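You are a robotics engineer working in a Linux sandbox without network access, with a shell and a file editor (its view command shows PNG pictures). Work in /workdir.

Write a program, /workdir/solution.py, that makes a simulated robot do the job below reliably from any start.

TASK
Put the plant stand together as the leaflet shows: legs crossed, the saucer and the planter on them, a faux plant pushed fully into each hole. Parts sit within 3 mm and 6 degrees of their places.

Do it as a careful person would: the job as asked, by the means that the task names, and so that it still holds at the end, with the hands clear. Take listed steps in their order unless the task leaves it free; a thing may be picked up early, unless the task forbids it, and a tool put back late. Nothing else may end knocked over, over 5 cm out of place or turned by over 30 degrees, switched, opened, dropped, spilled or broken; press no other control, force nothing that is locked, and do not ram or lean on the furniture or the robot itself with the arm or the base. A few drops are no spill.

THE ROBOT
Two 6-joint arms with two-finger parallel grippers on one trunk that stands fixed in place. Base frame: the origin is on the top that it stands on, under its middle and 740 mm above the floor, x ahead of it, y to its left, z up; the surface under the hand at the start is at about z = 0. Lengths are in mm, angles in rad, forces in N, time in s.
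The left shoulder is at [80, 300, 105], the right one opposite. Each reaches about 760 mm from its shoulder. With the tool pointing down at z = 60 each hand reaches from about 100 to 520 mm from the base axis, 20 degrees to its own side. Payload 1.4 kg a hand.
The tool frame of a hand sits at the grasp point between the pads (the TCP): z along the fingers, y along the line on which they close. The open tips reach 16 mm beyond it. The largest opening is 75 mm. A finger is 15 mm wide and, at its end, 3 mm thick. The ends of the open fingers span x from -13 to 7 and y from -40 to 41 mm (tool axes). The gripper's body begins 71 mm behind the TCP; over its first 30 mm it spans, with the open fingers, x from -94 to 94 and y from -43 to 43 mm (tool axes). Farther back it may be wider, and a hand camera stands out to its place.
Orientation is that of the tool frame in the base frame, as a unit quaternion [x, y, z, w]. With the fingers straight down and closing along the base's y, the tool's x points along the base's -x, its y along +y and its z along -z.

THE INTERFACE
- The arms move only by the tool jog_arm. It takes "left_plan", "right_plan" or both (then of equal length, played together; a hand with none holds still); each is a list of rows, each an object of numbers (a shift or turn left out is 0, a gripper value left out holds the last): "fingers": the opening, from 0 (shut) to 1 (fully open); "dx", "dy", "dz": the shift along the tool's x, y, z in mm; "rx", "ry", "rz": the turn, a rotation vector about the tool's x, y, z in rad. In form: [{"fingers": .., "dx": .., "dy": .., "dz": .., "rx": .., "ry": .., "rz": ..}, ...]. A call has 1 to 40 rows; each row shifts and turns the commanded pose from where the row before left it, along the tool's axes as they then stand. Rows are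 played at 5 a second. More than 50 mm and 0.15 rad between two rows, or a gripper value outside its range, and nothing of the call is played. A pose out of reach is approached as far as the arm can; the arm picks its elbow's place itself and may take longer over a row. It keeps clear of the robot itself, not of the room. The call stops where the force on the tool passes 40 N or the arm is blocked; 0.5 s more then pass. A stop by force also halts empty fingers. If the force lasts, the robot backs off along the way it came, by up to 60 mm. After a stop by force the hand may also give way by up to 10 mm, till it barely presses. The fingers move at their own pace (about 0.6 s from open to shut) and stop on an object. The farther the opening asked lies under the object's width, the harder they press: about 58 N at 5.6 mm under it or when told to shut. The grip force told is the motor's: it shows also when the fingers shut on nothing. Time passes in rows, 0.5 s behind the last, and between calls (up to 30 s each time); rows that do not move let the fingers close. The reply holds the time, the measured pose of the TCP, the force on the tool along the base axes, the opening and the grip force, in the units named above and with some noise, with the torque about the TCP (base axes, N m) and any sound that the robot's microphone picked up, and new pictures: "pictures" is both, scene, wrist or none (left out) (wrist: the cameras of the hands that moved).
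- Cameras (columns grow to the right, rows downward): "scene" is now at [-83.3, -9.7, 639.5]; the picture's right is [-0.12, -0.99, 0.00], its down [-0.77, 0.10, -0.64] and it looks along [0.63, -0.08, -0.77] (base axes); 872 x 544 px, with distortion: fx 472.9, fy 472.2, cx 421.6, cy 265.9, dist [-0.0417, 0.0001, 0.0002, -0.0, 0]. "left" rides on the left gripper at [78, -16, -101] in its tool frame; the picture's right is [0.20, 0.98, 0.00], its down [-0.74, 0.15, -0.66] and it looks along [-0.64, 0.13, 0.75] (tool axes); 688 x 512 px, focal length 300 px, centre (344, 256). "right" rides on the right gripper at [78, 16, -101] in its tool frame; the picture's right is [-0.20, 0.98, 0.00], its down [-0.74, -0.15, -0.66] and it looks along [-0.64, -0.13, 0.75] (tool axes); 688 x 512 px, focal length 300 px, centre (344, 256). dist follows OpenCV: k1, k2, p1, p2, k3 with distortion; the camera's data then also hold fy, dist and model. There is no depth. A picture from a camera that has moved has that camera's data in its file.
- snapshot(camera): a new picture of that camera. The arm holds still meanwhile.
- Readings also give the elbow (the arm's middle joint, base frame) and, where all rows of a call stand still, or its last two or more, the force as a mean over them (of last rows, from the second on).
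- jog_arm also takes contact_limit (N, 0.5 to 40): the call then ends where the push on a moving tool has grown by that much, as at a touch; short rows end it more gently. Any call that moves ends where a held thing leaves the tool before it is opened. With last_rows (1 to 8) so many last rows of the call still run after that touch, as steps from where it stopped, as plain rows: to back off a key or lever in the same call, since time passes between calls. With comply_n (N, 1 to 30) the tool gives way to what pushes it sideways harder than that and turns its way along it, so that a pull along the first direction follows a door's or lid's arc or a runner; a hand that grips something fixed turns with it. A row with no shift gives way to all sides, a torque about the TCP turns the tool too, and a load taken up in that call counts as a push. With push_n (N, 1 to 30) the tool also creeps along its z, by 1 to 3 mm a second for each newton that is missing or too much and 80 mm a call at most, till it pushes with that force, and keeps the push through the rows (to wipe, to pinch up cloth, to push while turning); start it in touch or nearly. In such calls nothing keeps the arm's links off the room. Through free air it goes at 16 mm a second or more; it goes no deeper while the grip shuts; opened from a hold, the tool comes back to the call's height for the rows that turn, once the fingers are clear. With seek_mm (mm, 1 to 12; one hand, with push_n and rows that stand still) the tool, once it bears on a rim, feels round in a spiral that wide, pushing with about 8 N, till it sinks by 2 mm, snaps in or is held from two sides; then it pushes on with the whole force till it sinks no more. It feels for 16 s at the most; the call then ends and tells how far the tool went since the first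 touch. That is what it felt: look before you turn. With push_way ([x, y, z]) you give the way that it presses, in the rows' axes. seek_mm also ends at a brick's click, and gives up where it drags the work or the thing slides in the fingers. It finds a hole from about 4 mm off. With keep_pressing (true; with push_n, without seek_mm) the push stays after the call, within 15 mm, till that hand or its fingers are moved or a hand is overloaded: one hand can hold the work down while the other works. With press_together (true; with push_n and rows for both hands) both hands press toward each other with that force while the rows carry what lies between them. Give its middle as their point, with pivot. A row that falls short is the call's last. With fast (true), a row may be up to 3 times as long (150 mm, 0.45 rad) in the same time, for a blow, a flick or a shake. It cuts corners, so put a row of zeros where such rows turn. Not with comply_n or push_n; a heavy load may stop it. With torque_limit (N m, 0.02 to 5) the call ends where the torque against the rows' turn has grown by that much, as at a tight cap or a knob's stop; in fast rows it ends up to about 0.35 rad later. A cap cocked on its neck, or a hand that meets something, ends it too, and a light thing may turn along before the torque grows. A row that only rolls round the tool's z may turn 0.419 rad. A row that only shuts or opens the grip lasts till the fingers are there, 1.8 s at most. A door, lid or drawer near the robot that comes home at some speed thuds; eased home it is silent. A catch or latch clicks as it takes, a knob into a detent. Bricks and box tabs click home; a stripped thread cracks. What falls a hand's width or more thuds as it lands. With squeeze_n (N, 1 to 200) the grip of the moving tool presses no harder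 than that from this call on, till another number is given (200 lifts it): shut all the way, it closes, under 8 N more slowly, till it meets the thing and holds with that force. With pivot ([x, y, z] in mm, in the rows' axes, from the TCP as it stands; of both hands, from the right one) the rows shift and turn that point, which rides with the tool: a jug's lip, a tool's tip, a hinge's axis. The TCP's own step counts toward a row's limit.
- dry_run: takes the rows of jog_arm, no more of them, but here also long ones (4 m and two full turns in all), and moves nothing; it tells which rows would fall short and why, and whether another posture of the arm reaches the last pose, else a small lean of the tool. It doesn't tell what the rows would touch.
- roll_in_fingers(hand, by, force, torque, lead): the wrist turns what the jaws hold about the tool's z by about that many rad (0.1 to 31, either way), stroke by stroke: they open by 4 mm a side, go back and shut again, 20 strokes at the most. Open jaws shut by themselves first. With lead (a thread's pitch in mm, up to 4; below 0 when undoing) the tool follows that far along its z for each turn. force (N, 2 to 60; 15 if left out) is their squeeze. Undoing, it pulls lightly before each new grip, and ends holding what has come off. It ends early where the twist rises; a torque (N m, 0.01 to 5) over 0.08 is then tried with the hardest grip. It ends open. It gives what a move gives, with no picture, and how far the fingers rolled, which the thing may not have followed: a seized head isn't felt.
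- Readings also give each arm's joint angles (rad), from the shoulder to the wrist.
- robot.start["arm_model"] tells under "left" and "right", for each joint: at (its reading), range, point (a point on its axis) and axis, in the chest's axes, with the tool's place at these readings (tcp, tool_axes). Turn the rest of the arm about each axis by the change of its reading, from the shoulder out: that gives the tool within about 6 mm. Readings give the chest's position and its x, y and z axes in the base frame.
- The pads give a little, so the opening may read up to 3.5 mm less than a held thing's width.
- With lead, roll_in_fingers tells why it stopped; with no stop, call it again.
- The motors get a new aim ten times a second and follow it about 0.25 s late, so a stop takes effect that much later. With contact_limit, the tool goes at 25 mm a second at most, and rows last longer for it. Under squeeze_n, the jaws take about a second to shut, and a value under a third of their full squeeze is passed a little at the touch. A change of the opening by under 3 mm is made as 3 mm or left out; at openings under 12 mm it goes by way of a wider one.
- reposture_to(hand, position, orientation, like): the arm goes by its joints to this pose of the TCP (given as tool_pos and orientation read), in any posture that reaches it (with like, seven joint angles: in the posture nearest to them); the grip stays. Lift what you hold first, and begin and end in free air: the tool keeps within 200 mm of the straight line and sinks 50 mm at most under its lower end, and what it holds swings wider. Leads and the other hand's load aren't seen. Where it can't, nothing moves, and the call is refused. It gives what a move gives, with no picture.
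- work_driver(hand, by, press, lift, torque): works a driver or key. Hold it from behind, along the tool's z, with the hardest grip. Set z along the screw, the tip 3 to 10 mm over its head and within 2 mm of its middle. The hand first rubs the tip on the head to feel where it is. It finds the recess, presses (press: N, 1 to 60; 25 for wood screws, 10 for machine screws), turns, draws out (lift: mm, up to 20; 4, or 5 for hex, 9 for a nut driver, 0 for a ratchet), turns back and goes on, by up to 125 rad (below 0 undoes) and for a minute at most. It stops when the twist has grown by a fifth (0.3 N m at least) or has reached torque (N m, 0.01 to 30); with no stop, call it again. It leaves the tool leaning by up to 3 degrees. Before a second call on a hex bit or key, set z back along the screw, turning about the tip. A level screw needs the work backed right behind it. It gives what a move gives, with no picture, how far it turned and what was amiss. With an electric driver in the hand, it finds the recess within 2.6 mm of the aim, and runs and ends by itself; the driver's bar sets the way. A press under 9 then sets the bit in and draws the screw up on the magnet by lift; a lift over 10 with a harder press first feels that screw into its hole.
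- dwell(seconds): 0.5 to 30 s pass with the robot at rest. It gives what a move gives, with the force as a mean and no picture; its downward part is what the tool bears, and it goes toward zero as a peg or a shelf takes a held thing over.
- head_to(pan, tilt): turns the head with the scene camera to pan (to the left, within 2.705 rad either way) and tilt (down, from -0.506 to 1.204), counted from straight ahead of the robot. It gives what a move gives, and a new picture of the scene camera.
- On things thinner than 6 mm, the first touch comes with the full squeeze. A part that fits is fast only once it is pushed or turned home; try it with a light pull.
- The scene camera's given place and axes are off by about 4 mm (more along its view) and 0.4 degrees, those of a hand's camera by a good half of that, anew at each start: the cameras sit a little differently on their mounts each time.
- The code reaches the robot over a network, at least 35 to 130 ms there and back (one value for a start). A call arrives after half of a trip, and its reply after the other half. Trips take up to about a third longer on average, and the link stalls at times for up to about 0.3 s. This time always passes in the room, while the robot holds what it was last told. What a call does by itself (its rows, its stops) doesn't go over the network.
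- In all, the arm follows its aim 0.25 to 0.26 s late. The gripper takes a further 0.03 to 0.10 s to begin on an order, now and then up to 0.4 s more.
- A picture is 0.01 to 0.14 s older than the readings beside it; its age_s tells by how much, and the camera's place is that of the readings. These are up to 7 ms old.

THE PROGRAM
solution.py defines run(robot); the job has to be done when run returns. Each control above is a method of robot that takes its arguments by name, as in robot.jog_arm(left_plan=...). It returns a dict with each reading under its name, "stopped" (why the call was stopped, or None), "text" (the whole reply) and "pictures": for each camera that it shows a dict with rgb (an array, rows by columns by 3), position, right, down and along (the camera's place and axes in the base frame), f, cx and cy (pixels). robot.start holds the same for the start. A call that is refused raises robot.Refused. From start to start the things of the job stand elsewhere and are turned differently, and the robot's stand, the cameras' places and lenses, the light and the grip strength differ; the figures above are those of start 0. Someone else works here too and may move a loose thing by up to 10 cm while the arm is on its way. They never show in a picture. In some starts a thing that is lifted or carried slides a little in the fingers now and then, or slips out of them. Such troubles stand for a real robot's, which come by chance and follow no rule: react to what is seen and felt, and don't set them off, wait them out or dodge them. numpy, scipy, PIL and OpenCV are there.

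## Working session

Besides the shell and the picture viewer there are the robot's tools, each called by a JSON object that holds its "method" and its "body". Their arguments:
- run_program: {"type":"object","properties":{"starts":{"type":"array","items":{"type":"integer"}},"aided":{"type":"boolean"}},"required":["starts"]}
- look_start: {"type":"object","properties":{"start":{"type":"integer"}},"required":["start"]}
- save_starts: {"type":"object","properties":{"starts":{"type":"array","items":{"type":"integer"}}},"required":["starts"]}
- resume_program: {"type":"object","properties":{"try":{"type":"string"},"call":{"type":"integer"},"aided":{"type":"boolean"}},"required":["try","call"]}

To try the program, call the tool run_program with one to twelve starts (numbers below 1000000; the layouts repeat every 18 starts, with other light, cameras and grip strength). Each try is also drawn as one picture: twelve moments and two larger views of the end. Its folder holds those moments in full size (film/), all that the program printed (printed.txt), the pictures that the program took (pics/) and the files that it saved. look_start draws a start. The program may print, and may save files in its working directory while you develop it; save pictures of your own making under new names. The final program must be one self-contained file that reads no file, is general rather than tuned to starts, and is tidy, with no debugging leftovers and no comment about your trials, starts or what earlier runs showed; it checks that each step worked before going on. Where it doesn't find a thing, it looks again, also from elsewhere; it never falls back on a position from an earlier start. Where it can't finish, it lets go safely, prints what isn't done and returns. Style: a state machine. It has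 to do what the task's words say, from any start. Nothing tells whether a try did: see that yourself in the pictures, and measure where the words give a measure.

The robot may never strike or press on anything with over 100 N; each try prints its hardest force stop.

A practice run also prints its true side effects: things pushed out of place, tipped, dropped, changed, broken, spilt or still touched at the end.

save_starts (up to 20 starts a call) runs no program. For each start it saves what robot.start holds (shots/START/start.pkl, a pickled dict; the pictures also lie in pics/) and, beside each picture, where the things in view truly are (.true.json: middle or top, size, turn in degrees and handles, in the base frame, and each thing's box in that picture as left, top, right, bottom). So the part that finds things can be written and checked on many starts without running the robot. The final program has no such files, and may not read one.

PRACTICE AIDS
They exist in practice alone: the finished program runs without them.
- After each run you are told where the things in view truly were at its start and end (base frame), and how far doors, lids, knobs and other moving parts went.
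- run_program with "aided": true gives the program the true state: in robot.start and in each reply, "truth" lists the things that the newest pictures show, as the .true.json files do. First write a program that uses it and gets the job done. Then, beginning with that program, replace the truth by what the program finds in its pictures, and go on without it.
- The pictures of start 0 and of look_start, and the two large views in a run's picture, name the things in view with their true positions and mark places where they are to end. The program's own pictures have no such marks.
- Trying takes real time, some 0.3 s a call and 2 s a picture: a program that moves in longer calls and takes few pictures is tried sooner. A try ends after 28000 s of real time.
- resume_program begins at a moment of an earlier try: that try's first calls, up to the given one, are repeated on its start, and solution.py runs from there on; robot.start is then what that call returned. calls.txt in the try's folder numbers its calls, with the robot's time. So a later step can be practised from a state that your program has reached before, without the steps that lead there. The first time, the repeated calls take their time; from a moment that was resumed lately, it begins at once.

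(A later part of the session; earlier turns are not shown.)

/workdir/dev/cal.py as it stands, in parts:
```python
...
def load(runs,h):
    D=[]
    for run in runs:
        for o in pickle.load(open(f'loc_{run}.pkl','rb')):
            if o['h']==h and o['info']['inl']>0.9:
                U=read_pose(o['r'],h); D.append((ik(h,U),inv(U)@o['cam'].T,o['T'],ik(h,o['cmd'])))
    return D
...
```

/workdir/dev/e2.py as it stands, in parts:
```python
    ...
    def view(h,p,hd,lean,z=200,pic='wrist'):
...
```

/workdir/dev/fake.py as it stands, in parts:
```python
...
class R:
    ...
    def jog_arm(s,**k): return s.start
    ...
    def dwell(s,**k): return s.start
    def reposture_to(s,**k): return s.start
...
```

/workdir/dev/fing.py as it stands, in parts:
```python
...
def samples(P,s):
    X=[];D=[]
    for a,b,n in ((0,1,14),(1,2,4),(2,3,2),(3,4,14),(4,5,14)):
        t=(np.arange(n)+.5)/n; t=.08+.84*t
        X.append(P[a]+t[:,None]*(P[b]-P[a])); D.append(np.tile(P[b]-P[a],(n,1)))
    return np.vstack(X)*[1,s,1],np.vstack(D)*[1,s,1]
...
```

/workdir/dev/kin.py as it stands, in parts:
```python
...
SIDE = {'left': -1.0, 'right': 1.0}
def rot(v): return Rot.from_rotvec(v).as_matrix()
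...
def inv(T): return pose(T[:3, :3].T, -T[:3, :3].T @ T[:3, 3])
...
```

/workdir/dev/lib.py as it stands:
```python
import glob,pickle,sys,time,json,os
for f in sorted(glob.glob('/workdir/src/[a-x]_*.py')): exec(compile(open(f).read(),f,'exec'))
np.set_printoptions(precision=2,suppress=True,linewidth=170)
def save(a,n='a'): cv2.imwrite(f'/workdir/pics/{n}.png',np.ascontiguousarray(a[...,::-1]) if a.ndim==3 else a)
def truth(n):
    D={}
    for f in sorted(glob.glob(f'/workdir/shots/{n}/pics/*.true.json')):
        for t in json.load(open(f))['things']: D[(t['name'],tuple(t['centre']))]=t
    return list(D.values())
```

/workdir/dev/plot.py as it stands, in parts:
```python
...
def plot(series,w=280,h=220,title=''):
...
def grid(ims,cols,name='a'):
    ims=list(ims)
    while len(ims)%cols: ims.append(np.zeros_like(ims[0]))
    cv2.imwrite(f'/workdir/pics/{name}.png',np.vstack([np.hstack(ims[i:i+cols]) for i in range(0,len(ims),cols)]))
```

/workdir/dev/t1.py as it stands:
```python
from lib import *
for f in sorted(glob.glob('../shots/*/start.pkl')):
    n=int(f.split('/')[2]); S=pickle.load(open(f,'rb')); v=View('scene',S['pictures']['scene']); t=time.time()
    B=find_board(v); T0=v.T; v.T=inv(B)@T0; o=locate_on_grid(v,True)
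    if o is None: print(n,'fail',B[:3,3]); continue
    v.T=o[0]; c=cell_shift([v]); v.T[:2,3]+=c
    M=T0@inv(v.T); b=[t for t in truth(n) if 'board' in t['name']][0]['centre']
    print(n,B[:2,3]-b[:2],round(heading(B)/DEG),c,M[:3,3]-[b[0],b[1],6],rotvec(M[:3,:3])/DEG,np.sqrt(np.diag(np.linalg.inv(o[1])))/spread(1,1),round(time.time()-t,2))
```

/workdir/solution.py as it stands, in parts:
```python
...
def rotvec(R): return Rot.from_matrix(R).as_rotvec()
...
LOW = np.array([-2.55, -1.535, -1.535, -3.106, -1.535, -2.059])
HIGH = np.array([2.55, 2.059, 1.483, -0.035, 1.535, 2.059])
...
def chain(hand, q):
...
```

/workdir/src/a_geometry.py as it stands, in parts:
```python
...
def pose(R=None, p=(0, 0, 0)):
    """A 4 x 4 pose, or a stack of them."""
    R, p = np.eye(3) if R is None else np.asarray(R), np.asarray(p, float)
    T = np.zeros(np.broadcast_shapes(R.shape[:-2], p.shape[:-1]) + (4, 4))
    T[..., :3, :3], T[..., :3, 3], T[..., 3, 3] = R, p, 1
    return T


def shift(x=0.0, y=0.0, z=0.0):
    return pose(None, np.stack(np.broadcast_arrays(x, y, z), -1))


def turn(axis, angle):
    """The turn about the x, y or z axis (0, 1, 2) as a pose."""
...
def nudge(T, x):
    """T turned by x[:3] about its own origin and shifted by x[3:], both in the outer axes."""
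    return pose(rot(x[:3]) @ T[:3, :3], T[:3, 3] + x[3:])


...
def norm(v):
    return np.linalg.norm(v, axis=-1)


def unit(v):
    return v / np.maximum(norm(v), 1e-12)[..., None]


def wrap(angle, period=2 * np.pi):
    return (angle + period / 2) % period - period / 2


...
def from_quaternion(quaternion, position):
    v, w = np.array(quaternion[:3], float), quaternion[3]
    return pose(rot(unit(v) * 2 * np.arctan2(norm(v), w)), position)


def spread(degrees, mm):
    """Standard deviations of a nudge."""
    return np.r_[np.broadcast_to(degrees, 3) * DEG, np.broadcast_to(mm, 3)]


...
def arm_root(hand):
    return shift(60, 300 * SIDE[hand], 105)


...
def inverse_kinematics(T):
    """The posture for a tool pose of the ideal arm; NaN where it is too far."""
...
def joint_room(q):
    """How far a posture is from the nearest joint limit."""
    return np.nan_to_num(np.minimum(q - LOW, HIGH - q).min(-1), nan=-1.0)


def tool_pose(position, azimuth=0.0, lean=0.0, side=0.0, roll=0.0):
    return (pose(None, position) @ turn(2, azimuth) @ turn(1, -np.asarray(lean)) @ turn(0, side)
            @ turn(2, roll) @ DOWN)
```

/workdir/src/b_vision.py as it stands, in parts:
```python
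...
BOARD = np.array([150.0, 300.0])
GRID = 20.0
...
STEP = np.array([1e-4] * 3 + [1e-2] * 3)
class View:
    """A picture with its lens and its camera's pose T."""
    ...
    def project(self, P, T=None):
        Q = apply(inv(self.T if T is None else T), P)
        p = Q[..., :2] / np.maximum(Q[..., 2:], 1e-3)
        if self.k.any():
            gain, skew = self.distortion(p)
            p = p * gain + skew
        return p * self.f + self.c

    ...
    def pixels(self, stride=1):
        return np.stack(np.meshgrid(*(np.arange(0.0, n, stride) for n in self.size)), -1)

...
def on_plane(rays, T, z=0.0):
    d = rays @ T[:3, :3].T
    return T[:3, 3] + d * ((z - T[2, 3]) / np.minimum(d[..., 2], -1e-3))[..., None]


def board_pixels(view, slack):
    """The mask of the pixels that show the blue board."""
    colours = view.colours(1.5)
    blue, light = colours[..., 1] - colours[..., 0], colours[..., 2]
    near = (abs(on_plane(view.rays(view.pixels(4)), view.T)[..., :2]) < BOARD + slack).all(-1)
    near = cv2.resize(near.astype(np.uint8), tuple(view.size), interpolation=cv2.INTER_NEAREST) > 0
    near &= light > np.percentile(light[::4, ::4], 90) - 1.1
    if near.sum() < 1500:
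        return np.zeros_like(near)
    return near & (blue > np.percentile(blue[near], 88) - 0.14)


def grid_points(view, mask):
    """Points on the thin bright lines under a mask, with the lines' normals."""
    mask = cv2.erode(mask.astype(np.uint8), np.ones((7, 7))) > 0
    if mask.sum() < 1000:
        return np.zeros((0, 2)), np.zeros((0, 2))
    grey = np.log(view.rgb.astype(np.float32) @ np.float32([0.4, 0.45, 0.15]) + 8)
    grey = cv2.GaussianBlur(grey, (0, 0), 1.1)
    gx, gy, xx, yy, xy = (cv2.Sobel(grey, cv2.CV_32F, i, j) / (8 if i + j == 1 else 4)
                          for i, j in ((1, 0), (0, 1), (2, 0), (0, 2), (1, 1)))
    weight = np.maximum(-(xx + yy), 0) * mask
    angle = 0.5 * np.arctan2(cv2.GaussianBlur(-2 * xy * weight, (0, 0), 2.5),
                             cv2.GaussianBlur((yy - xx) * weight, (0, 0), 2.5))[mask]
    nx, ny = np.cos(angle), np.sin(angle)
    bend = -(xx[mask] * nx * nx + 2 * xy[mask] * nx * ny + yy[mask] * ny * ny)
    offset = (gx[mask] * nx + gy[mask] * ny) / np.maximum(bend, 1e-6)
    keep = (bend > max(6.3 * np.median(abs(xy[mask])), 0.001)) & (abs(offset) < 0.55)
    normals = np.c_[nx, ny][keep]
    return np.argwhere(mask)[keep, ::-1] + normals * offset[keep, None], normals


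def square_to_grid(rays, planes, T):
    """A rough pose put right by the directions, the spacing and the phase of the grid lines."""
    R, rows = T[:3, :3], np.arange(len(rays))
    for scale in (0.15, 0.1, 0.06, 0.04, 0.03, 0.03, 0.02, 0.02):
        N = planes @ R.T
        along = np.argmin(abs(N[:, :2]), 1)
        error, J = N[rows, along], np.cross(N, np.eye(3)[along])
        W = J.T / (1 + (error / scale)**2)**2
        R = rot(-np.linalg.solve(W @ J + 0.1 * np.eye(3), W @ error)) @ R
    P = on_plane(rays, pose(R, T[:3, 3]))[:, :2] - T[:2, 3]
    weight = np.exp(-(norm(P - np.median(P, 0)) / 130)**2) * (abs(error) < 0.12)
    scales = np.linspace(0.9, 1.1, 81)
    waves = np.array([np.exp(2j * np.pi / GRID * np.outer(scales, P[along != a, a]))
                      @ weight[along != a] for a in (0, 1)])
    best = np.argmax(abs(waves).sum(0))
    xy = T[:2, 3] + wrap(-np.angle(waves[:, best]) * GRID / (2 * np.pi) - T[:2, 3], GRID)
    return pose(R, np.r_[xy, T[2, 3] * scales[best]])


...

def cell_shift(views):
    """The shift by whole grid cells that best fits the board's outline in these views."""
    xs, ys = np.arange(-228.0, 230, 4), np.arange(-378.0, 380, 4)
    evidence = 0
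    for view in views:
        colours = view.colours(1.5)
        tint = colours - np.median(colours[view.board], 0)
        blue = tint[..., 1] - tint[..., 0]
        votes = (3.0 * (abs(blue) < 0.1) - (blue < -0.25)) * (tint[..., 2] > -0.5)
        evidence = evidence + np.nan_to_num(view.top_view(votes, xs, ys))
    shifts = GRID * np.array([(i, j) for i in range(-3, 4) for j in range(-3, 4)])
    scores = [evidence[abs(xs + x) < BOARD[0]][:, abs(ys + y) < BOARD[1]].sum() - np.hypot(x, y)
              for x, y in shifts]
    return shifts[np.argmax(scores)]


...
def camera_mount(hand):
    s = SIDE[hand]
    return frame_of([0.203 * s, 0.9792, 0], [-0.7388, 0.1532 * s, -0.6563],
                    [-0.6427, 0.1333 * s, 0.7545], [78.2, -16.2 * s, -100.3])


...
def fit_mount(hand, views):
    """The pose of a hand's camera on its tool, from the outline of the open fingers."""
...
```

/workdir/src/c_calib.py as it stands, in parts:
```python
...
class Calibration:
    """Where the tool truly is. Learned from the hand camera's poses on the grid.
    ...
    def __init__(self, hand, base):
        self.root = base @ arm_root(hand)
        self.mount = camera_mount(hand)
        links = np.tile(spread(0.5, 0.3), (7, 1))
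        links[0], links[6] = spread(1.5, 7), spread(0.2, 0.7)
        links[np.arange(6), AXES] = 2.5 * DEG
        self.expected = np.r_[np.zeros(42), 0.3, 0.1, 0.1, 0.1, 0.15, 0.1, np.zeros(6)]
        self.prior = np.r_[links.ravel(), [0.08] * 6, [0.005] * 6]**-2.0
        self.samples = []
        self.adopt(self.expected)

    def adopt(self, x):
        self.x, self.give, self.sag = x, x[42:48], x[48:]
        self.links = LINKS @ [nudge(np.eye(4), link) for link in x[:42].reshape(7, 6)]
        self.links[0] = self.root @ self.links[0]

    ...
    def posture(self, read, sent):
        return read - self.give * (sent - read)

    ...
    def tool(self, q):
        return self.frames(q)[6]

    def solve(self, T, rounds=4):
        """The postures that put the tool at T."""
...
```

View /workdir/pics/a.png

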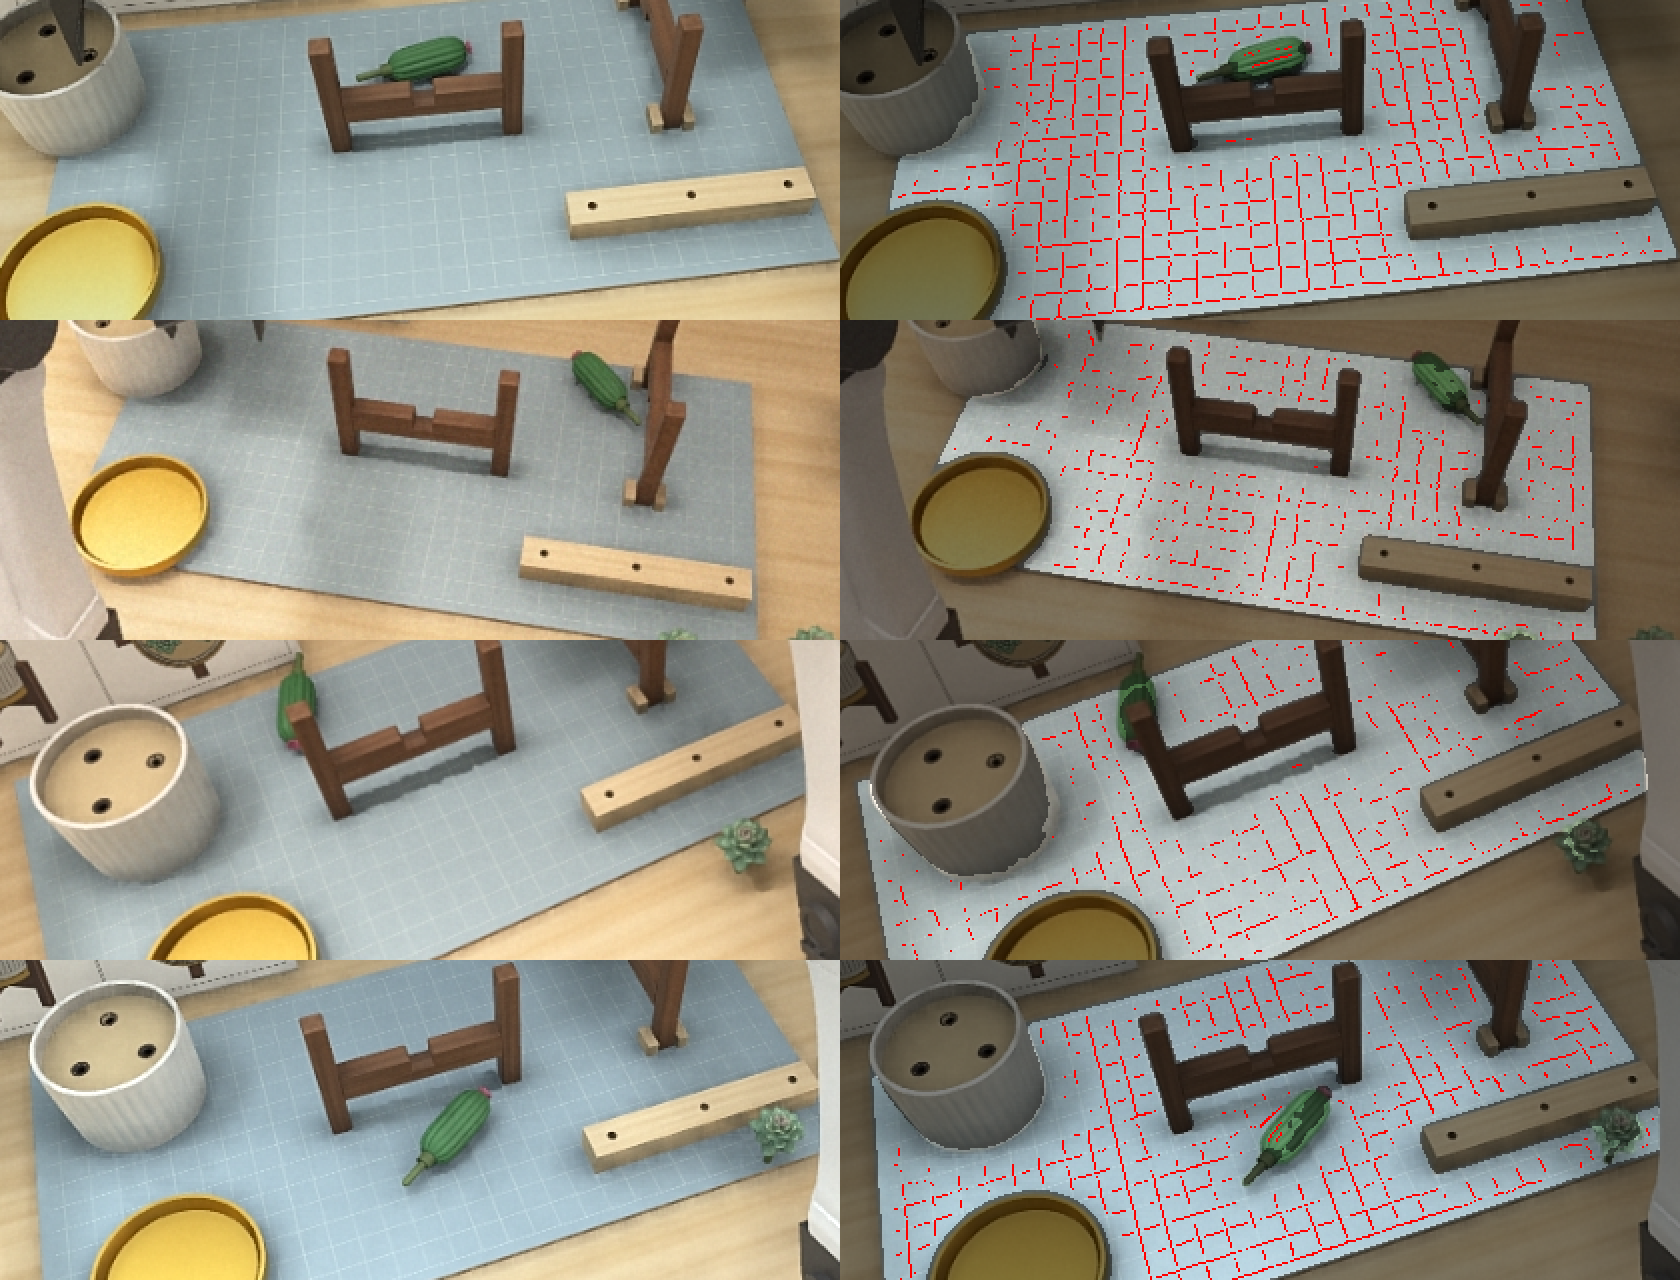

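```bash
cd /workdir/src; python3 - <<'E'
s=open('b_vision.py').read()
a=s.index('def board_pixels'); b=s.index('def grid_points')
s=s[:a]+'''def board_pixels(view, slack):
    """The mask of the pixels that show the blue board."""
    colours = view.colours(1.5)
    blue, light = colours[..., 1] - colours[..., 0], colours[..., 2]
    near = (abs(on_plane(view.rays(view.pixels(4)), view.T)[..., :2]) < BOARD + slack).all(-1)
    near = cv2.resize(near.astype(np.uint8), tuple(view.size), interpolation=cv2.INTER_NEAREST) > 0
    near &= (light > np.percentile(light[::4, ::4], 90) - 1.1) & (colours[..., 1] > -0.22)
    if near.sum() < 1500:
        return np.zeros_like(near)
    return near & (blue > np.percentile(blue[near], 88) - 0.16)


'''+s[b:]
a=s.index('def square_to_grid'); b=s.index('def cell_shift')
s=s[:a]+'''def square_to_grid(rays, planes, T, doubt):
    """A rough pose put right by the directions, the spacing and the phase of the grid lines."""
    x, rows, prior = np.zeros(3), np.arange(len(rays)), (0.5 / doubt[:3])**2
    for scale in (0.15, 0.1, 0.06, 0.04, 0.03, 0.03, 0.02, 0.02):
        N = planes @ (rot(x) @ T[:3, :3]).T
        along = np.argmin(abs(N[:, :2]), 1)
        error, J = N[rows, along], np.cross(N, np.eye(3)[along])
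        W = J.T / (1 + (error / scale)**2)**2
        x -= np.linalg.solve(W @ J + np.diag(prior), W @ error + prior * x)
    T = nudge(T, np.r_[x, 0, 0, 0])
    P = on_plane(rays, T)[:, :2] - T[:2, 3]
    weight = np.exp(-(norm(P - np.median(P, 0)) / 130)**2) * (abs(error) < 0.12)
    scales = 1 + np.linspace(-1.5, 1.5, 81) * doubt[5] / T[2, 3]
    waves = np.array([np.exp(2j * np.pi / GRID * np.outer(scales, P[along != a, a]))
                      @ weight[along != a] for a in (0, 1)])
    best = np.argmax(abs(waves).sum(0))
    xy = T[:2, 3] + wrap(-np.angle(waves[:, best]) * GRID / (2 * np.pi) - T[:2, 3], GRID)
    return pose(T[:3, :3], np.r_[xy, T[2, 3] * scales[best]])


def locate_on_grid(view, doubt):
    """The camera's pose, up to whole grid cells, and its information matrix; or None.

    doubt: how far off the pose that the view came with may be.
    """
    view.board = board_pixels(view, doubt[3])
    uv, normals = grid_points(view, view.board)
    if len(uv) < 200:
        return None
    rays = view.rays(uv)
    planes = unit(np.cross(rays, view.rays(uv + normals[:, ::-1] * [1, -1])))
    T = square_to_grid(rays, planes, view.T, doubt) if doubt[3] > GRID / 4 else view.T
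    N = abs(planes @ T[:3, :3].T)[:, :2]
    keep = N.min(1) < 0.15
    uv, normals, rays, across = uv[keep], normals[keep], rays[keep], np.argmax(N[keep], 1)
    if len(uv) < 200:
        return None
    P, rows = on_plane(rays, T), np.arange(len(uv))
    remote, start, prior = norm(P - np.median(P, 0)), T, np.diag(doubt**-2.0)
    for scale, radius in ((4, 70), (3, 100), (2, 150), (1.5, 220), (1, 320), (0.7, 900), (0.6, 900), (0.6, 900)):
        P = on_plane(rays, T)
        P[rows, across] -= wrap(P[rows, across], GRID)
        error, *moved = (((view.project(P, nudge(T, x)) - uv) * normals).sum(1)
                         for x in np.r_[[np.zeros(6)], np.diag(STEP)])
        J = (np.array(moved) - error).T / STEP
        W = J.T / (1 + (error / scale)**2)**2 * (remote < radius) * 2 / scale
        T = nudge(T, -np.linalg.solve(W @ J + prior, W @ error + prior @ gap(start, T)))
    fitting = abs(error) < 1
    if fitting.mean() < 0.7 or np.bincount(across[fitting], minlength=2).min() < 40:
        return None
    T[:2, 3] = view.T[:2, 3] + wrap(T[:2, 3] - view.T[:2, 3], GRID)
    return T, W @ J + prior


'''+s[b:]
open('b_vision.py','w').write(s)
E
cd ../dev; sed -i 's/locate_on_grid(v,True)/locate_on_grid(v,spread([.4,.4,1.5],[10,10,4]))/' t1.py; python3 t1.py
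cat > t3.py <<'E'
from lib import *
from_log=lambda run:pickle.load(open(f'../runs/{run}/log.pkl','rb'))
base=shift(-368,-3,-6)
def readq(r,h): return inverse_kinematics(inv(arm_root(h))@from_quaternion(r[h+'_orientation'],r[h+'_tool_pos']))
for runs in (['005_start11','006_start11','009_start11'],['005_start29']):
  for h in SIDE:
    C=Calibration(h,base@shift(4,-5,2)@turn(2,.005)); V=[]; rest=[]; fails=0
    for run in runs:
        for l in from_log(run):
            if h not in l['r']['pictures']: continue
            v=View(h,l['r']['pictures'][h]); read=readq(l['r'],h); cmd=l['cmd'][h] if isinstance(l['cmd'],dict) else l['cmd']
            rest.append((v,read,inverse_kinematics(inv(arm_root(h))@cmd),run))
    C.mount=fit_mount(h,[r[0] for r in rest[:8]]); print(h,'mount',gap(camera_mount(h),C.mount)/spread(1,1))
    for v,read,sent,run in rest[:8]:
        v.T=C.tool(C.posture(read,sent))@C.mount; o=locate_on_grid(v,spread(5,20))
        if o is None: fails+=1; continue
        C.samples.append((read,sent,*o)); V.append(v)
    t=time.time(); e=C.fit(True)
    for v,(read,sent,T,I) in zip(V,C.samples):
        P=C.tool(C.posture(read,sent))@C.mount; T[:2,3]=P[:2,3]+wrap(T[:2,3]-P[:2,3],GRID); v.T=T
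    c=cell_shift(V); print('cell',c,'fails',fails,'rms',(e/spread(1,1)).std(0),time.time()-t)
    for v in V: v.T[:2,3]+=c
    x=C.x.copy(); x[3:5]+=c; C.adopt(x); C.fit()
    E=[]
    for v,read,sent,run in rest[8:]:
        U=C.tool(C.posture(read,sent)); v.T=U@C.mount; o=locate_on_grid(v,spread(1,4))
        if o is None: print('fail',run); continue
        E.append((run,gap(U,o[0]@inv(C.mount))/spread(1,1))); C.samples.append((read,sent,*o)); C.fit()
    for run in runs:
        e=np.array([x for r,x in E if r==run]); print('  ',run,len(e),'pred rms',np.sqrt((e**2).mean(0)),'max',abs(e).max(0))
    print('   give',C.give,'sag',C.sag/DEG,'off',C.x[6*np.arange(6)+AXES]/DEG,'base',C.x[:6]/spread(1,1))
E
python3 t3.py
```

```text
0 [-6.  9.] 0 [ 0. 20.] [ 0.59  3.87 -3.32] [ 0.52 -0.02  0.18] [0.03 0.05 0.02 0.46 0.48 0.43] 0.21
1 [ 6. -1.] 0 [0. 0.] [ 2.55 -1.64 -0.2 ] [-0.3  -0.26 -0.14] [0.06 0.09 0.03 0.85 0.9  0.8 ] 0.18
10 [ 0. -7.] 0 [0. 0.] [ 1.43 -4.56 -1.51] [-0.   -0.04  0.06] [0.05 0.06 0.03 0.59 0.72 0.67] 0.18
11 [-6. -9.] 0 [0. 0.] [-1.62 -5.38 -5.47] [-0.23 -0.    0.11] [0.08 0.16 0.05 1.68 1.19 1.4 ] 0.18
12 [-6.  5.] 0 [0. 0.] [-7.12  2.44  4.68] [ 0.16 -0.03 -0.14] [0.06 0.07 0.04 0.65 0.87 0.76] 0.18
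13 [-12.  -7.] 0 [-20. -20.] [-3.06  0.23 -4.11] [-0.14  0.37 -0.36] [0.06 0.08 0.03 0.75 0.86 0.72] 0.19
14 [-6. 11.] 0 [0. 0.] [-1.88  3.69 -6.61] [ 0.14  0.02 -0.09] [0.05 0.07 0.03 0.74 0.68 0.72] 0.18
15 [-6.  1.] 0 [0. 0.] [-4.41 -1.33  0.36] [-0.04 -0.38 -0.15] [0.09 0.1  0.05 0.99 1.32 0.93] 0.18
16 [-6. -7.] 0 [0. 0.] [-1.86 -3.99 -0.13] [-0.22  0.02 -0.28] [0.06 0.08 0.03 0.79 0.9  0.72] 0.18
17 [ 0. -7.] 0 [0. 0.] [ 1.13 -4.34 -0.09] [-0.05 -0.33  0.05] [0.05 0.05 0.03 0.5  0.79 0.55] 0.18
18 [-6.  3.] 0 [0. 0.] [  4.49   0.74 -10.1 ] [ 0.07 -0.24  0.13] [0.09 0.12 0.05 1.25 1.24 1.11] 0.18
19 [6. 5.] 0 [0. 0.] [2.05 1.99 4.16] [-0.23 -0.23 -0.05] [0.08 0.11 0.05 1.08 1.2  1.03] 0.17
2 [-12.   5.] 0 [0. 0.] [-8.42 -0.54 -6.02] [ 0.03  0.35 -0.22] [0.09 0.13 0.04 1.3  1.11 1.14] 0.17
22 [12.  5.] 0 [20.  0.] [4.6  1.29 6.33] [ 0.23 -0.63  0.  ] [0.05 0.08 0.03 0.81 0.79 0.85] 0.18
23 [-6. 13.] 0 [ 0. 20.] [-0.73  7.03 -2.69] [0.44 0.22 0.29] [0.11 0.15 0.07 1.49 1.6  1.43] 0.17
26 [ 2. -5.] 0 [0. 0.] [ 9.4  -0.94 -4.93] [-0.07 -0.27 -0.19] [0.07 0.07 0.04 0.74 1.   0.68] 0.17
28 [0. 5.] 0 [ 0. 20.] [-1.48  1.97  3.2 ] [ 0.43 -0.08  0.39] [0.14 0.17 0.08 1.63 2.05 1.85] 0.17
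3 [-6. -1.] 0 [0. 0.] [-2.38 -2.48 -2.56] [ 0.07  0.13 -0.3 ] [0.07 0.09 0.04 0.93 1.01 0.86] 0.18
36 [ 0. -3.] 0 [0. 0.] [ 0.1  -2.91  0.22] [ 0.21 -0.38 -0.17] [0.04 0.06 0.02 0.58 0.63 0.56] 0.18
4 [-6. -7.] 0 [0. 0.] [-3.71 -3.82 -2.79] [-0.46  0.21  0.3 ] [0.06 0.1  0.03 0.99 0.85 0.88] 0.18
40 [ 0. -7.] 0 [0. 0.] [-1.82 -2.17 -3.04] [-0.09  0.13 -0.17] [0.09 0.11 0.05 1.16 1.31 1.05] 0.17
5 [6. 1.] 0 [0. 0.] [ 6.75 -0.35 -1.74] [-0.09 -0.13 -0.45] [0.04 0.06 0.03 0.57 0.64 0.62] 0.18
6 [-6. -1.] 0 [0. 0.] [-3.4  -0.49 -1.69] [ 0.38 -0.11  0.01] [0.04 0.06 0.02 0.61 0.58 0.55] 0.18
7 [-6.  1.] 0 [0. 0.] [-7.93 -2.58  1.45] [-0.11  0.09 -0.03] [0.04 0.05 0.02 0.51 0.52 0.47] 0.18
8 [-10.   1.] 0 [0. 0.] [-3.19  1.07 -2.77] [ 0.34 -0.08 -0.1 ] [0.06 0.09 0.03 0.84 0.8  0.86] 0.17
9 [0. 7.] 0 [0. 0.] [ 2.88  3.39 -1.22] [ 0.11 -0.14  0.25] [0.05 0.08 0.03 0.75 0.8  0.69] 0.18
left mount [ 0.13 -0.05 -0.05  2.11 -0.01 -4.89]
cell [-20.   0.] fails 0 rms [0.12 0.05 0.12 0.5  0.88 0.31] 0.08451056480407715
   005_start11 14 pred rms [0.14 0.18 0.11 0.45 0.53 0.4 ] max [0.25 0.45 0.26 0.95 1.72 0.71]
   006_start11 6 pred rms [0.11 0.14 0.14 0.27 0.4  0.24] max [0.17 0.24 0.28 0.35 0.65 0.43]
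   009_start11 42 pred rms [0.08 0.06 0.08 0.27 0.36 0.25] max [0.18 0.16 0.19 0.72 0.74 0.49]
   give [0.33 0.04 0.02 0.04 0.16 0.12] sag [0.   0.83 0.11 0.37 0.34 0.  ] off [-0.7  -0.38  0.5  -2.56  2.15  3.66] base [ -0.25  -0.64  -0.7  -10.13   4.72  -2.35]
right mount [-0.13  0.14  0.16  0.23  2.34  0.67]
cell [0. 0.] fails 0 rms [0.06 0.04 0.05 0.39 0.33 0.37] 0.08476066589355469
fail 006_start11
   005_start11 14 pred rms [0.09 0.13 0.11 0.5  0.47 0.66] max [0.2  0.23 0.26 1.12 1.22 1.32]
   006_start11 6 pred rms [0.22 0.48 0.45 0.7  0.89 1.56] max [0.36 1.09 1.07 1.36 1.76 3.74]
   009_start11 42 pred rms [0.07 0.11 0.09 0.48 0.46 0.18] max [0.17 0.24 0.19 1.17 1.34 0.63]
   give [0.37 0.06 0.04 0.03 0.15 0.12] sag [0.   0.86 0.3  0.66 0.59 0.  ] off [-0.15  0.2   0.26  0.52 -1.06 -2.49] base [ 0.22 -0.96 -0.15 -1.05  3.79 -1.92]
left mount [-0.1   0.07  0.04 -2.97 -0.91  1.34]
cell [-20.   0.] fails 0 rms [0.08 0.04 0.04 0.33 0.57 0.4 ] 0.07974767684936523
   005_start29 14 pred rms [0.17 0.13 0.07 0.28 0.74 0.36] max [0.38 0.19 0.16 0.6  2.01 0.67]
   give [0.33 0.03 0.03 0.07 0.15 0.11] sag [ 0.    0.76 -0.02 -0.03 -0.05  0.  ] off [-0.39 -0.45  0.6  -2.44  1.84  3.48] base [ -0.16  -0.47  -0.39 -10.09   4.61  -3.05]
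right mount [ 0.01 -0.12  0.1   3.16 -0.24 -2.97]
cell [0. 0.] fails 0 rms [0.08 0.09 0.04 0.4  0.25 0.48] 0.07999086380004883
   005_start29 14 pred rms [0.11 0.14 0.09 0.4  0.35 0.73] max [0.19 0.25 0.16 0.87 0.78 1.47]
   give [0.28 0.07 0.04 0.03 0.08 0.07] sag [0.   0.68 0.1  0.3  0.23 0.  ] off [ 0.21  0.26 -0.16  0.96 -0.9  -2.38] base [ 0.15 -0.78  0.21 -1.45  4.23 -4.71]
```

```bash
cd /workdir/src; python3 - <<'E'
s=open('c_calib.py').read()
s=s.replace("np.r_[np.zeros(42), 0.3, 0.1, 0.1, 0.1, 0.15, 0.1, np.zeros(6)]","np.r_[np.zeros(42), 0.33, 0.05, 0.03, 0.04, 0.15, 0.11,\n                              np.array([0, 0.8, 0.1, 0.3, 0.3, 0]) * DEG]")
s=s.replace("[0.08] * 6, [0.005] * 6","[0.05] * 6, [0.005] * 6")
open('c_calib.py','w').write(s)
E
cat > d_arm.py <<'E'
# ---------------------------------------------------------------- arms

FRICTION = np.array([0.65, 1.15, 1.1, 1.3, 1.15, 0.85]) * DEG
OPENING = 75.0


class Trouble(Exception):
    """A step that didn't work out."""


class Arm:
    """One arm: its readings, its command and the dead band that friction gives each joint."""

    def __init__(self, hand, base, reply):
        self.hand = hand
        self.model = Calibration(hand, base)
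        self.bias, self.band, self.way = np.zeros(6), FRICTION.copy(), np.zeros(6)
        self.sent = None
        self.adrift = True
        self.held = None
        self.take(reply)

    def take(self, reply):
        value = lambda key: reply[f'{self.hand}_{key}']
        T = from_quaternion(value('orientation'), value('tool_pos'))
        self.read = inverse_kinematics(inv(arm_root(self.hand)) @ T)
        self.width, self.force = value('width'), np.array(value('contact_force'))
        if self.sent is None:
            self.sent = self.read.copy()

    @property
    def q(self):
        return self.model.posture(self.read, self.sent)

    @property
    def T(self):
        return self.model.tool(self.q)

    def commands_along(self, path, pace):
        """Commands that drag the joints along a path of postures, ahead by their friction."""
        commands, lead, last = [self.sent], self.sent - self.q, self.q
        for q in path:
            moving = abs(q - last) > 0.03 * DEG
            self.way = np.where(moving, np.sign(q - last), self.way)
            lead = np.where(moving, self.bias + 0.85 * self.way * self.band, lead)
            if norm(q - last) > 0.1:
                commands.append(last + lead)
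            commands.append(np.clip(q + lead, LOW, HIGH))
            last = q
        rows = []
        for a, b in zip(commands, commands[1:]):
            T = chain(np.linspace(a, b, 9))[6]
            moves = np.array([gap(A, B) for A, B in zip(T, T[1:])])
            n = 8 * max(norm(moves[:, 3:]).max() / pace, norm(moves[:, :3]).max() * 300 / pace)
            rows += list(np.linspace(a, b, int(np.ceil(n + 1e-6)) + 1)[1:])
        return rows

    def correction(self, goal, point, firmness=1.0):
        """The next command that brings a point of the tool closer to where goal puts it."""
        q, frames = self.q, self.model.frames(self.q)
        at = frames[6] @ pose(None, point)
        error = gap(at, goal @ pose(None, point))
        axes = np.array([F[:3, axis] for F, axis in zip(frames, AXES)])
        J = np.c_[axes, np.cross(axes, [at[:3, 3] - F[:3, 3] for F in frames[:6]])].T
        W = J.T / spread(0.25, 0.2)**2
        damping = np.full(6, (1.0 * DEG)**-2)
        for _ in range(3):
            step = np.linalg.solve(W @ J + np.diag(damping), W @ error)
            idle = (step * self.way <= 0) & (abs(step) < 0.12 * DEG) & (np.arange(6) > 0)
            damping[idle] = (0.01 * DEG)**-2
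        moving = abs(step) > 0.02 * DEG
        turning = moving & (step * self.way <= 0)
        self.way = np.where(moving, np.sign(step), self.way)
        start = np.where(turning, q + self.bias + 0.75 * self.way * self.band, self.sent)
        short = np.clip(0.2 * step, -0.2 * DEG, 0.2 * DEG)
        return np.clip(start + firmness * (step - short) * moving, LOW, HIGH)

    def learn_friction(self, before):
        surprise = self.sent - self.q - self.bias - self.way * self.band
        surprise = np.clip(surprise, -DEG, DEG) * ((self.q - before) * self.way > 0.5 * DEG)
        self.bias += 0.3 * surprise
        self.band = np.clip(self.band + 0.15 * self.way * surprise, 0.5 * FRICTION, 1.6 * FRICTION)


class Rig:
    """Both arms and the three cameras, in the board's frame."""

    def __init__(self, robot, base, reply):
        self.robot, self.base = robot, base
        self.arms = [Arm(hand, base, reply) for hand in SIDE]
        self.reply = reply

    def take(self, reply):
        self.reply = reply
        for arm in self.arms:
            arm.take(reply)

    def play(self, commands, rest=2, first=(), **options):
        """Send each arm of a dict its list of joint commands."""
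        plans = {}
        for arm, rows in commands.items():
            T = chain(np.array([arm.sent, *rows]))[6]
            plans[arm] = [dict(zip(('rx', 'ry', 'rz', 'dx', 'dy', 'dz'), gap(np.eye(4), D).tolist()))
                          for D in inv(T[:-1]) @ T[1:]]
        length = max(map(len, plans.values())) + rest
        for arm, plan in plans.items():
            plan += [{} for _ in range(length - len(plan))]
            plan[0].update(first)
            arm.sent = [arm.sent, *commands[arm]][-1]
        for k in range(0, length, 40):
            reply = self.robot.jog_arm(**{f'{arm.hand}_plan': plan[k:k + 40] for arm, plan in plans.items()},
                                       **options)
            self.take(reply)
            if reply['stopped'] or 'out of reach' in reply['text']:
                for arm in plans:
                    arm.sent, arm.adrift, arm.way = arm.read.copy(), True, np.zeros(6)
                raise Trouble(f'the arm was stopped: {reply["stopped"] or "out of reach"}')

    def anchor(self, arm):
        """Give the arm its pose as an absolute command, so that the command is known again."""
        arm.sent, arm.way = np.clip(arm.read, LOW + 0.01, HIGH - 0.01), np.zeros(6)
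        T = arm_root(arm.hand) @ chain(arm.sent)[6]
        v = rotvec(T[:3, :3])
        quaternion = np.r_[unit(v) * np.sin(norm(v) / 2), np.cos(norm(v) / 2)]
        self.take(self.robot.reposture_to(hand=arm.hand, position=T[:3, 3].tolist(),
                                          orientation=quaternion.tolist()))
        arm.adrift = False

    def follow(self, paths, pace=35):
        """Move each arm of a dict along its path of postures, by pace mm a row at the most."""
        before = {arm: arm.q for arm in paths}
        self.play({arm: arm.commands_along(path, pace) for arm, path in paths.items()})
        for arm in paths:
            arm.learn_friction(before[arm])

    def settle(self, arm, goal, point=(0, 0, 0), mm=0.4, degrees=0.7, tries=8):
        """Creep till a point of the tool is where goal puts it. Returns the distance left."""
        local, firmness = pose(None, point), np.ones(6)
        for _ in range(tries):
            error = gap(arm.T @ local, goal @ local)
            if norm(error[3:]) < mm and norm(error[:3]) < degrees * DEG:
                break
            q, sent = arm.q, arm.sent
            self.play({arm: self.split(arm.sent, arm.correction(goal, point, firmness))}, rest=1)
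            stuck = abs(arm.q - q) < 0.3 * abs(arm.sent - sent)
            firmness = np.where(stuck, np.minimum(firmness + 0.6, 2.2), 1.0)
        return norm(gap(arm.T @ local, goal @ local)[3:])

    @staticmethod
    def split(a, b):
        return list(np.linspace(a, b, 2 + int(abs(b - a).sum() / 0.07))[1:])

    def grip(self, arm, width, force=200):
        self.play({arm: []}, rest=6, first={'fingers': float(np.clip(width / OPENING, 0, 1))}, squeeze_n=force)


E
cd ../dev; cat > e6.py <<'E'
import pickle,time
np.set_printoptions(precision=2,suppress=True,linewidth=170)
def run(robot):
    base=shift(-368,-3,-6); rig=Rig(robot,base,robot.start); L,R=rig.arms
    rig.follow({a:[a.model.solve(base@tool_pose([400,292*SIDE[a.hand],z],0,l)) for z,l in ((140,0),(180,.25),(220,.45))] for a in rig.arms})
    for a in rig.arms: rig.anchor(a); print((a.sent-a.read)/DEG, rig.reply['clock'])
    rng=np.random.default_rng(1); t0=time.time(); N=[]
    for k in range(14):
        a=rig.arms[k%2]; s=SIDE[a.hand]
        while 1:
            G=base@tool_pose([rng.uniform(280,400),s*rng.uniform(100,200),rng.uniform(215,230)],-s*rng.uniform(0,.8),rng.uniform(.4,.9),0,rng.uniform(-.5,.5))
            if joint_room(a.model.solve(G))>.1: break
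        rig.follow({a:[a.model.solve(G)]}); out=[]
        def err(G): e=gap(a.T,G); return f'{norm(e[3:]):.1f}/{norm(e[:3])/DEG:.1f}'
        play=rig.play
        def logged(*x,**k): play(*x,**k); out.append(err(G)); 
        rig.play=logged
        out.append(err(G)); rig.settle(a,G); out.append('|')
        G=shift(*rng.normal(0,1.5,3))@G; rig.settle(a,G); out.append('|')
        print(a.hand,' '.join(out)); rig.play=play; F=[]
        for i in range(10):
            G=shift(z=-4)@G; rig.settle(a,G,tries=1); e=gap(a.T,G); F.append(f'{norm(e[3:5]):.1f},{e[5]:.1f},{a.force[2]:.0f}')
        print('    ',' '.join(F)); T=a.T; rig.take(robot.dwell(seconds=2)); print('    creep',gap(T,a.T)/spread(1,1))
    for a in rig.arms: print(a.bias/DEG,a.band/DEG)
    print(time.time()-t0)
E
cat ../src/[a-d]_*.py e6.py > ../solution.py
```

```text
(no output)
```

{"method": "run_program", "body": {"starts": [11]}}

```text
start 11: the program ran to its end; ended at 457 s after 386 calls; force stops 0; side effects: none; picture: runs/010_start11/film.png
truly, at the start (base frame, mm): crossing leg frame middle [428.0, -197.0, 69.0], turned 0.0 degrees; gilt saucer middle [248.0, 176.0, 14.0], turned 81.0 degrees; white planter middle [448.0, 218.0, 47.0], turned -90.0 degrees; faux cactus middle [472.0, -14.0, 21.0], turned 23.0 degrees; faux succulent middle [123.0, -174.0, 29.0], turned 106.0 degrees; faux succulent middle [243.0, -381.0, 29.0], turned 49.0 degrees; plant stand leaflet middle [644.0, 209.0, 133.0], turned -92.0 degrees; notched leg frame middle [368.0, 3.0, 69.0], turned -90.0 degrees; planter project board middle [368.0, 3.0, 15.0], turned -90.0 degrees
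truly, at the end (base frame, mm): crossing leg frame middle [428.0, -197.0, 69.0], turned 0.0 degrees; gilt saucer middle [248.0, 176.0, 14.0], turned 81.0 degrees; white planter middle [448.0, 218.0, 47.0], turned -90.0 degrees; faux cactus middle [472.0, -14.0, 21.0], turned 23.0 degrees; faux succulent middle [123.0, -174.0, 29.0], turned 106.0 degrees; faux succulent middle [243.0, -381.0, 29.0], turned 49.0 degrees; notched leg frame middle [368.0, 3.0, 69.0], turned -90.0 degrees; planter project board middle [368.0, 3.0, 15.0], turned -90.0 degrees; plant stand leaflet middle [644.0, 209.0, 133.0], turned -92.0 degrees
2 2.5/0.6 1.5/0.3 1.4/0.8 0.9/0.2 1.2/0.1 | 1.0/0.4 1.6/0.3 1.5/0.3 1.6/0.1 1.3/0.1 0.7/0.3 2.1/0.4 0.5/0.2 |
     1.6,1.0,4 0.5,-0.3,5 0.4,-2.9,5 0.5,2.5,4 0.9,-0.7,4 0.9,-1.6,5 0.3,-0.8,4 0.3,0.9,3 1.9,-0.2,4 1.2,-0.4,4
    creep [ 0.   -0.   -0.01 -0.03 -0.25 -0.11]
right 3.1/0.4 1.8/0.2 1.9/0.3 1.7/0.2 1.9/0.6 0.3/0.3 | 2.6/0.3 3.6/1.0 2.0/0.6 0.7/0.2 1.3/0.3 1.2/0.4 1.2/0.3 1.6/0.6 |
     0.5,-1.6,4 0.6,-0.5,5 0.3,1.8,4 0.9,-2.2,4 0.8,1.2,6 1.7,-0.3,5 0.7,-2.3,3 0.7,-1.1,4 1.9,1.0,4 2.0,3.0,5
    creep [ 0.03 -0.11 -0.    0.23 -0.14 -0.09]
left 1.6/0.2 0.8/0.1 0.9/0.1 0.9/0.4 2.2/0.4 2.4/0.4 1.4/0.2 1.7/0.4 1.0/0.2 | 2.2/0.2 4.3/0.6 1.0/0.2 1.1/0.4 0.6/0.3 0.7/0.2 1.8/0.5 1.5/0.4 |
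     1.0,-1.5,5 0.7,-1.0,5 0.5,-0.7,4 0.8,0.9,5 0.3,0.0,5 0.6,-2.6,4 0.4,0.9,4 1.1,-0.5,4 0.6,0.0,5 0.9,-2.3,4
    creep [-0.   -0.    0.   -0.1   0.12 -0.1 ]
right 1.2/0.1 0.7/0.3 2.1/0.7 2.1/0.5 2.0/0.5 0.6/0.1 0.9/0.1 1.8/0.6 1.3/0.4 | 2.8/0.3 0.7/0.5 0.7/0.6 0.8/0.1 0.4/0.5 |
     1.8,-2.4,4 1.5,0.4,5 0.5,5.7,5 0.7,-0.6,5 0.2,-1.8,5 0.5,-0.3,5 0.5,0.5,4 0.3,-1.3,6 0.7,-1.5,4 0.6,0.5,5
    creep [ 0.08 -0.1  -0.12 -0.09 -0.25 -0.19]
left 1.5/0.1 1.4/0.2 0.6/0.2 1.8/0.4 1.8/0.4 0.6/0.2 0.3/0.2 | 2.2/0.7 2.4/0.5 1.3/0.2 0.7/0.1 3.0/0.6 2.0/0.7 0.9/0.3 2.9/0.5 |
     1.0,-0.1,4 1.5,1.9,5 0.6,2.7,6 1.2,-0.3,6 0.7,-0.1,5 0.8,-1.9,4 0.6,0.5,5 0.8,-0.6,5 1.0,-0.8,4 0.5,-0.0,3
    creep [-0.15 -0.14  0.09  0.15  0.28  0.54]
right 3.0/0.5 1.1/0.3 2.5/0.5 2.1/0.3 1.8/0.2 1.5/0.2 4.0/0.3 3.9/0.7 1.8/0.6 | 1.5/0.4 1.6/0.4 2.0/0.5 1.9/0.5 0.7/0.3 1.7/0.4 1.9/0.4 0.6/0.2 |
     1.7,-2.4,4 0.7,-1.6,6 0.3,0.8,4 0.4,-0.0,6 3.0,-1.7,6 2.4,-2.4,4 0.7,1.7,4 0.4,-2.9,5 2.4,0.9,4 2.0,-0.6,4
    creep [ 0.06 -0.14  0.06 -0.13  0.26 -0.08]
left 0.8/0.6 0.9/0.2 1.5/0.5 2.9/0.2 2.7/0.3 1.5/0.4 1.5/0.3 1.2/0.5 1.0/0.3 | 1.3/0.3 1.1/0.3 0.6/0.3 1.3/0.5 1.5/0.4 1.2/0.4 2.0/0.6 2.4/0.6 |
     1.6,1.9,3 0.9,4.2,6 0.2,-1.5,6 1.1,-0.0,5 1.0,-0.7,5 0.5,-2.3,5 0.8,1.6,5 0.4,-0.8,5 1.5,-0.5,5 0.8,-3.1,4
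    creep [-0.01  0.15 -0.01 -0.08  0.16 -0.22]
right 5.8/0.8 1.9/0.1 3.3/0.7 3.4/0.7 2.7/0.7 1.3/0.3 0.9/0.2 2.6/0.4 2.7/0.3 | 2.5/0.5 1.2/0.4 1.4/0.3 1.5/0.5 2.3/0.5 0.7/0.2 1.1/0.2 1.3/0.2 |
     1.1,1.5,4 0.6,-1.3,5 0.7,-1.3,5 0.8,-0.0,5 1.1,-1.4,5 0.9,0.3,5 0.4,-0.8,4 4.0,-1.9,4 3.0,-0.3,4 0.8,-0.4,5
    creep [-0.05 -0.01  0.12 -0.12  0.14 -0.2 ]
[-0.2   0.12 -0.09  0.08  0.27  0.31] [0.56 0.96 1.14 1.41 1.05 0.98]
[-0.27  0.   -0.3   0.07  0.01  0.17] [0.73 0.84 1.1  1.23 1.25 0.82]
302.983202457428
```

```bash
cd /workdir/dev; cat > e7.py <<'E'
import pickle,time
def run(robot):
    base=shift(-368,-3,-6); rig=Rig(robot,base,robot.start); L,R=rig.arms
    rig.follow({a:[a.model.solve(base@tool_pose([400,292*SIDE[a.hand],z],0,l)) for z,l in ((140,0),(180,.25),(220,.45))] for a in rig.arms})
    for a in rig.arms: rig.anchor(a)
    rig.follow({L:[L.model.solve(base@tool_pose([330,170,220],-.5,.6))],R:[R.model.solve(base@tool_pose([420,-130,220],.5,.7))]})
    q0={a:a.read.copy() for a in rig.arms}; log=[]; w=np.array([.45,1,1,1.25,1,.8])*DEG
    def do(tag,offs,rest=0,rel=None):
        rig.play({a:[(q0[a] if rel is None else rel[a])+o for o in offs] for a in rig.arms},rest=rest)
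        log.append((tag,[(a.sent-q0[a],a.read-q0[a],np.array(rig.reply[a.hand+'_joint angles'])) for a in rig.arms]))
    one=np.ones(6)*DEG
    do('-',[-one,-2*one,-3*one],2); do('-',[-2*one,-one,0*one],2)
    for k in range(30): do('A',[k*0.08*one])
    for k in range(12):
        e=0 if k<6 else (k-5)*0.1
        do('-',[0*one,-1.5*one,-3*one],0); do('B',[-1.5*one,0*one,(1+e)*one],2)
    for amp in (1,1.2,1.4,1.4,1.6,1.6,1.8,1.8,2.0,2.0,-1.2,-1.4,-1.4,-1.6,-1.6,-1.8,-1.8,-2.0):
        rel={a:a.read.copy() for a in rig.arms}
        do('C',[amp*w/2,amp*w,0*w][1:] if abs(amp)<1.9 else [amp*w,0*w],1,rel)
    for k in range(10):
        c=k*0.1*one
        do('D',[c+w*1.5*(1-i/24)*np.sin(i*np.pi/2) for i in range(25)],0)
    pickle.dump(log,open('log.pkl','wb'))
E
cat ../src/[a-d]_*.py e7.py > ../solution.py; cat > h4.py <<'E'
import pickle,plot,sys,numpy as np
L=pickle.load(open(sys.argv[1]+'/log.pkl','rb')); ims=[]; D=np.degrees
for tag in sys.argv[2]:
    S=np.array([[x[0] for x in l[1]] for l in L if l[0]==tag]);Q=np.array([[x[1] for x in l[1]] for l in L if l[0]==tag])
    for j in range(6): ims.append(plot.plot([(np.arange(len(Q)),D(Q[:,k,j]-Q[0,k,j])) for k in (0,1)],title=tag+str(j)))
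plot.grid(ims,6)
E
```

```text
(no output)
```

{"method": "run_program", "body": {"starts": [11]}}

```text
start 11: the program crashed; ended at 35 s after 37 calls; force stops 0; side effects: none; picture: runs/011_start11/film.png
truly, at the start (base frame, mm): crossing leg frame middle [428.0, -197.0, 69.0], turned 0.0 degrees; gilt saucer middle [248.0, 176.0, 14.0], turned 81.0 degrees; white planter middle [448.0, 218.0, 47.0], turned -90.0 degrees; faux cactus middle [472.0, -14.0, 21.0], turned 23.0 degrees; faux succulent middle [123.0, -174.0, 29.0], turned 106.0 degrees; faux succulent middle [243.0, -381.0, 29.0], turned 49.0 degrees; plant stand leaflet middle [644.0, 209.0, 133.0], turned -92.0 degrees; notched leg frame middle [368.0, 3.0, 69.0], turned -90.0 degrees; planter project board middle [368.0, 3.0, 15.0], turned -90.0 degrees
truly, at the end (base frame, mm): crossing leg frame middle [428.0, -197.0, 69.0], turned 0.0 degrees; gilt saucer middle [248.0, 176.0, 14.0], turned 81.0 degrees; white planter middle [448.0, 218.0, 47.0], turned -90.0 degrees; faux cactus middle [472.0, -14.0, 21.0], turned 23.0 degrees; faux succulent middle [123.0, -174.0, 29.0], turned 106.0 degrees; faux succulent middle [243.0, -381.0, 29.0], turned 49.0 degrees; notched leg frame middle [368.0, 3.0, 69.0], turned -90.0 degrees; planter project board middle [368.0, 3.0, 15.0], turned -90.0 degrees; plant stand leaflet middle [644.0, 209.0, 133.0], turned -92.0 degrees
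Traceback (most recent call last):
  File "solution.py", line 638, in run
    do('-',[0*one,-1.5*one,-3*one],0); do('B',[-1.5*one,0*one,(1+e)*one],2)
    ~~^^^^^^^^^^^^^^^^^^^^^^^^^^^^^^^
  File "solution.py", line 631, in do
    rig.play({a:[(q0[a] if rel is None else rel[a])+o for o in offs] for a in rig.arms},rest=rest)
    ~~~~~~~~^^^^^^^^^^^^^^^^^^^^^^^^^^^^^^^^^^^^^^^^^^^^^^^^^^^^^^^^^^^^^^^^^^^^^^^^^^^^^^^^^^^^^^
  File "solution.py", line 577, in play
    reply = self.robot.jog_arm(**{f'{arm.hand}_plan': plan[k:k + 40] for arm, plan in plans.items()},
Refused: row 1 steps farther than a row can; nothing moved
```

```bash
cd /workdir/dev; python3 h4.py ../runs/011_start11 ABCD && echo ok
```

```text
Traceback (most recent call last):
  File "/workdir/dev/h4.py", line 2, in <module>
    L=pickle.load(open(sys.argv[1]+'/log.pkl','rb')); ims=[]; D=np.degrees
                  ~~~~^^^^^^^^^^^^^^^^^^^^^^^^^^^^^
FileNotFoundError: [Errno 2] No such file or directory: '../runs/011_start11/log.pkl'
```

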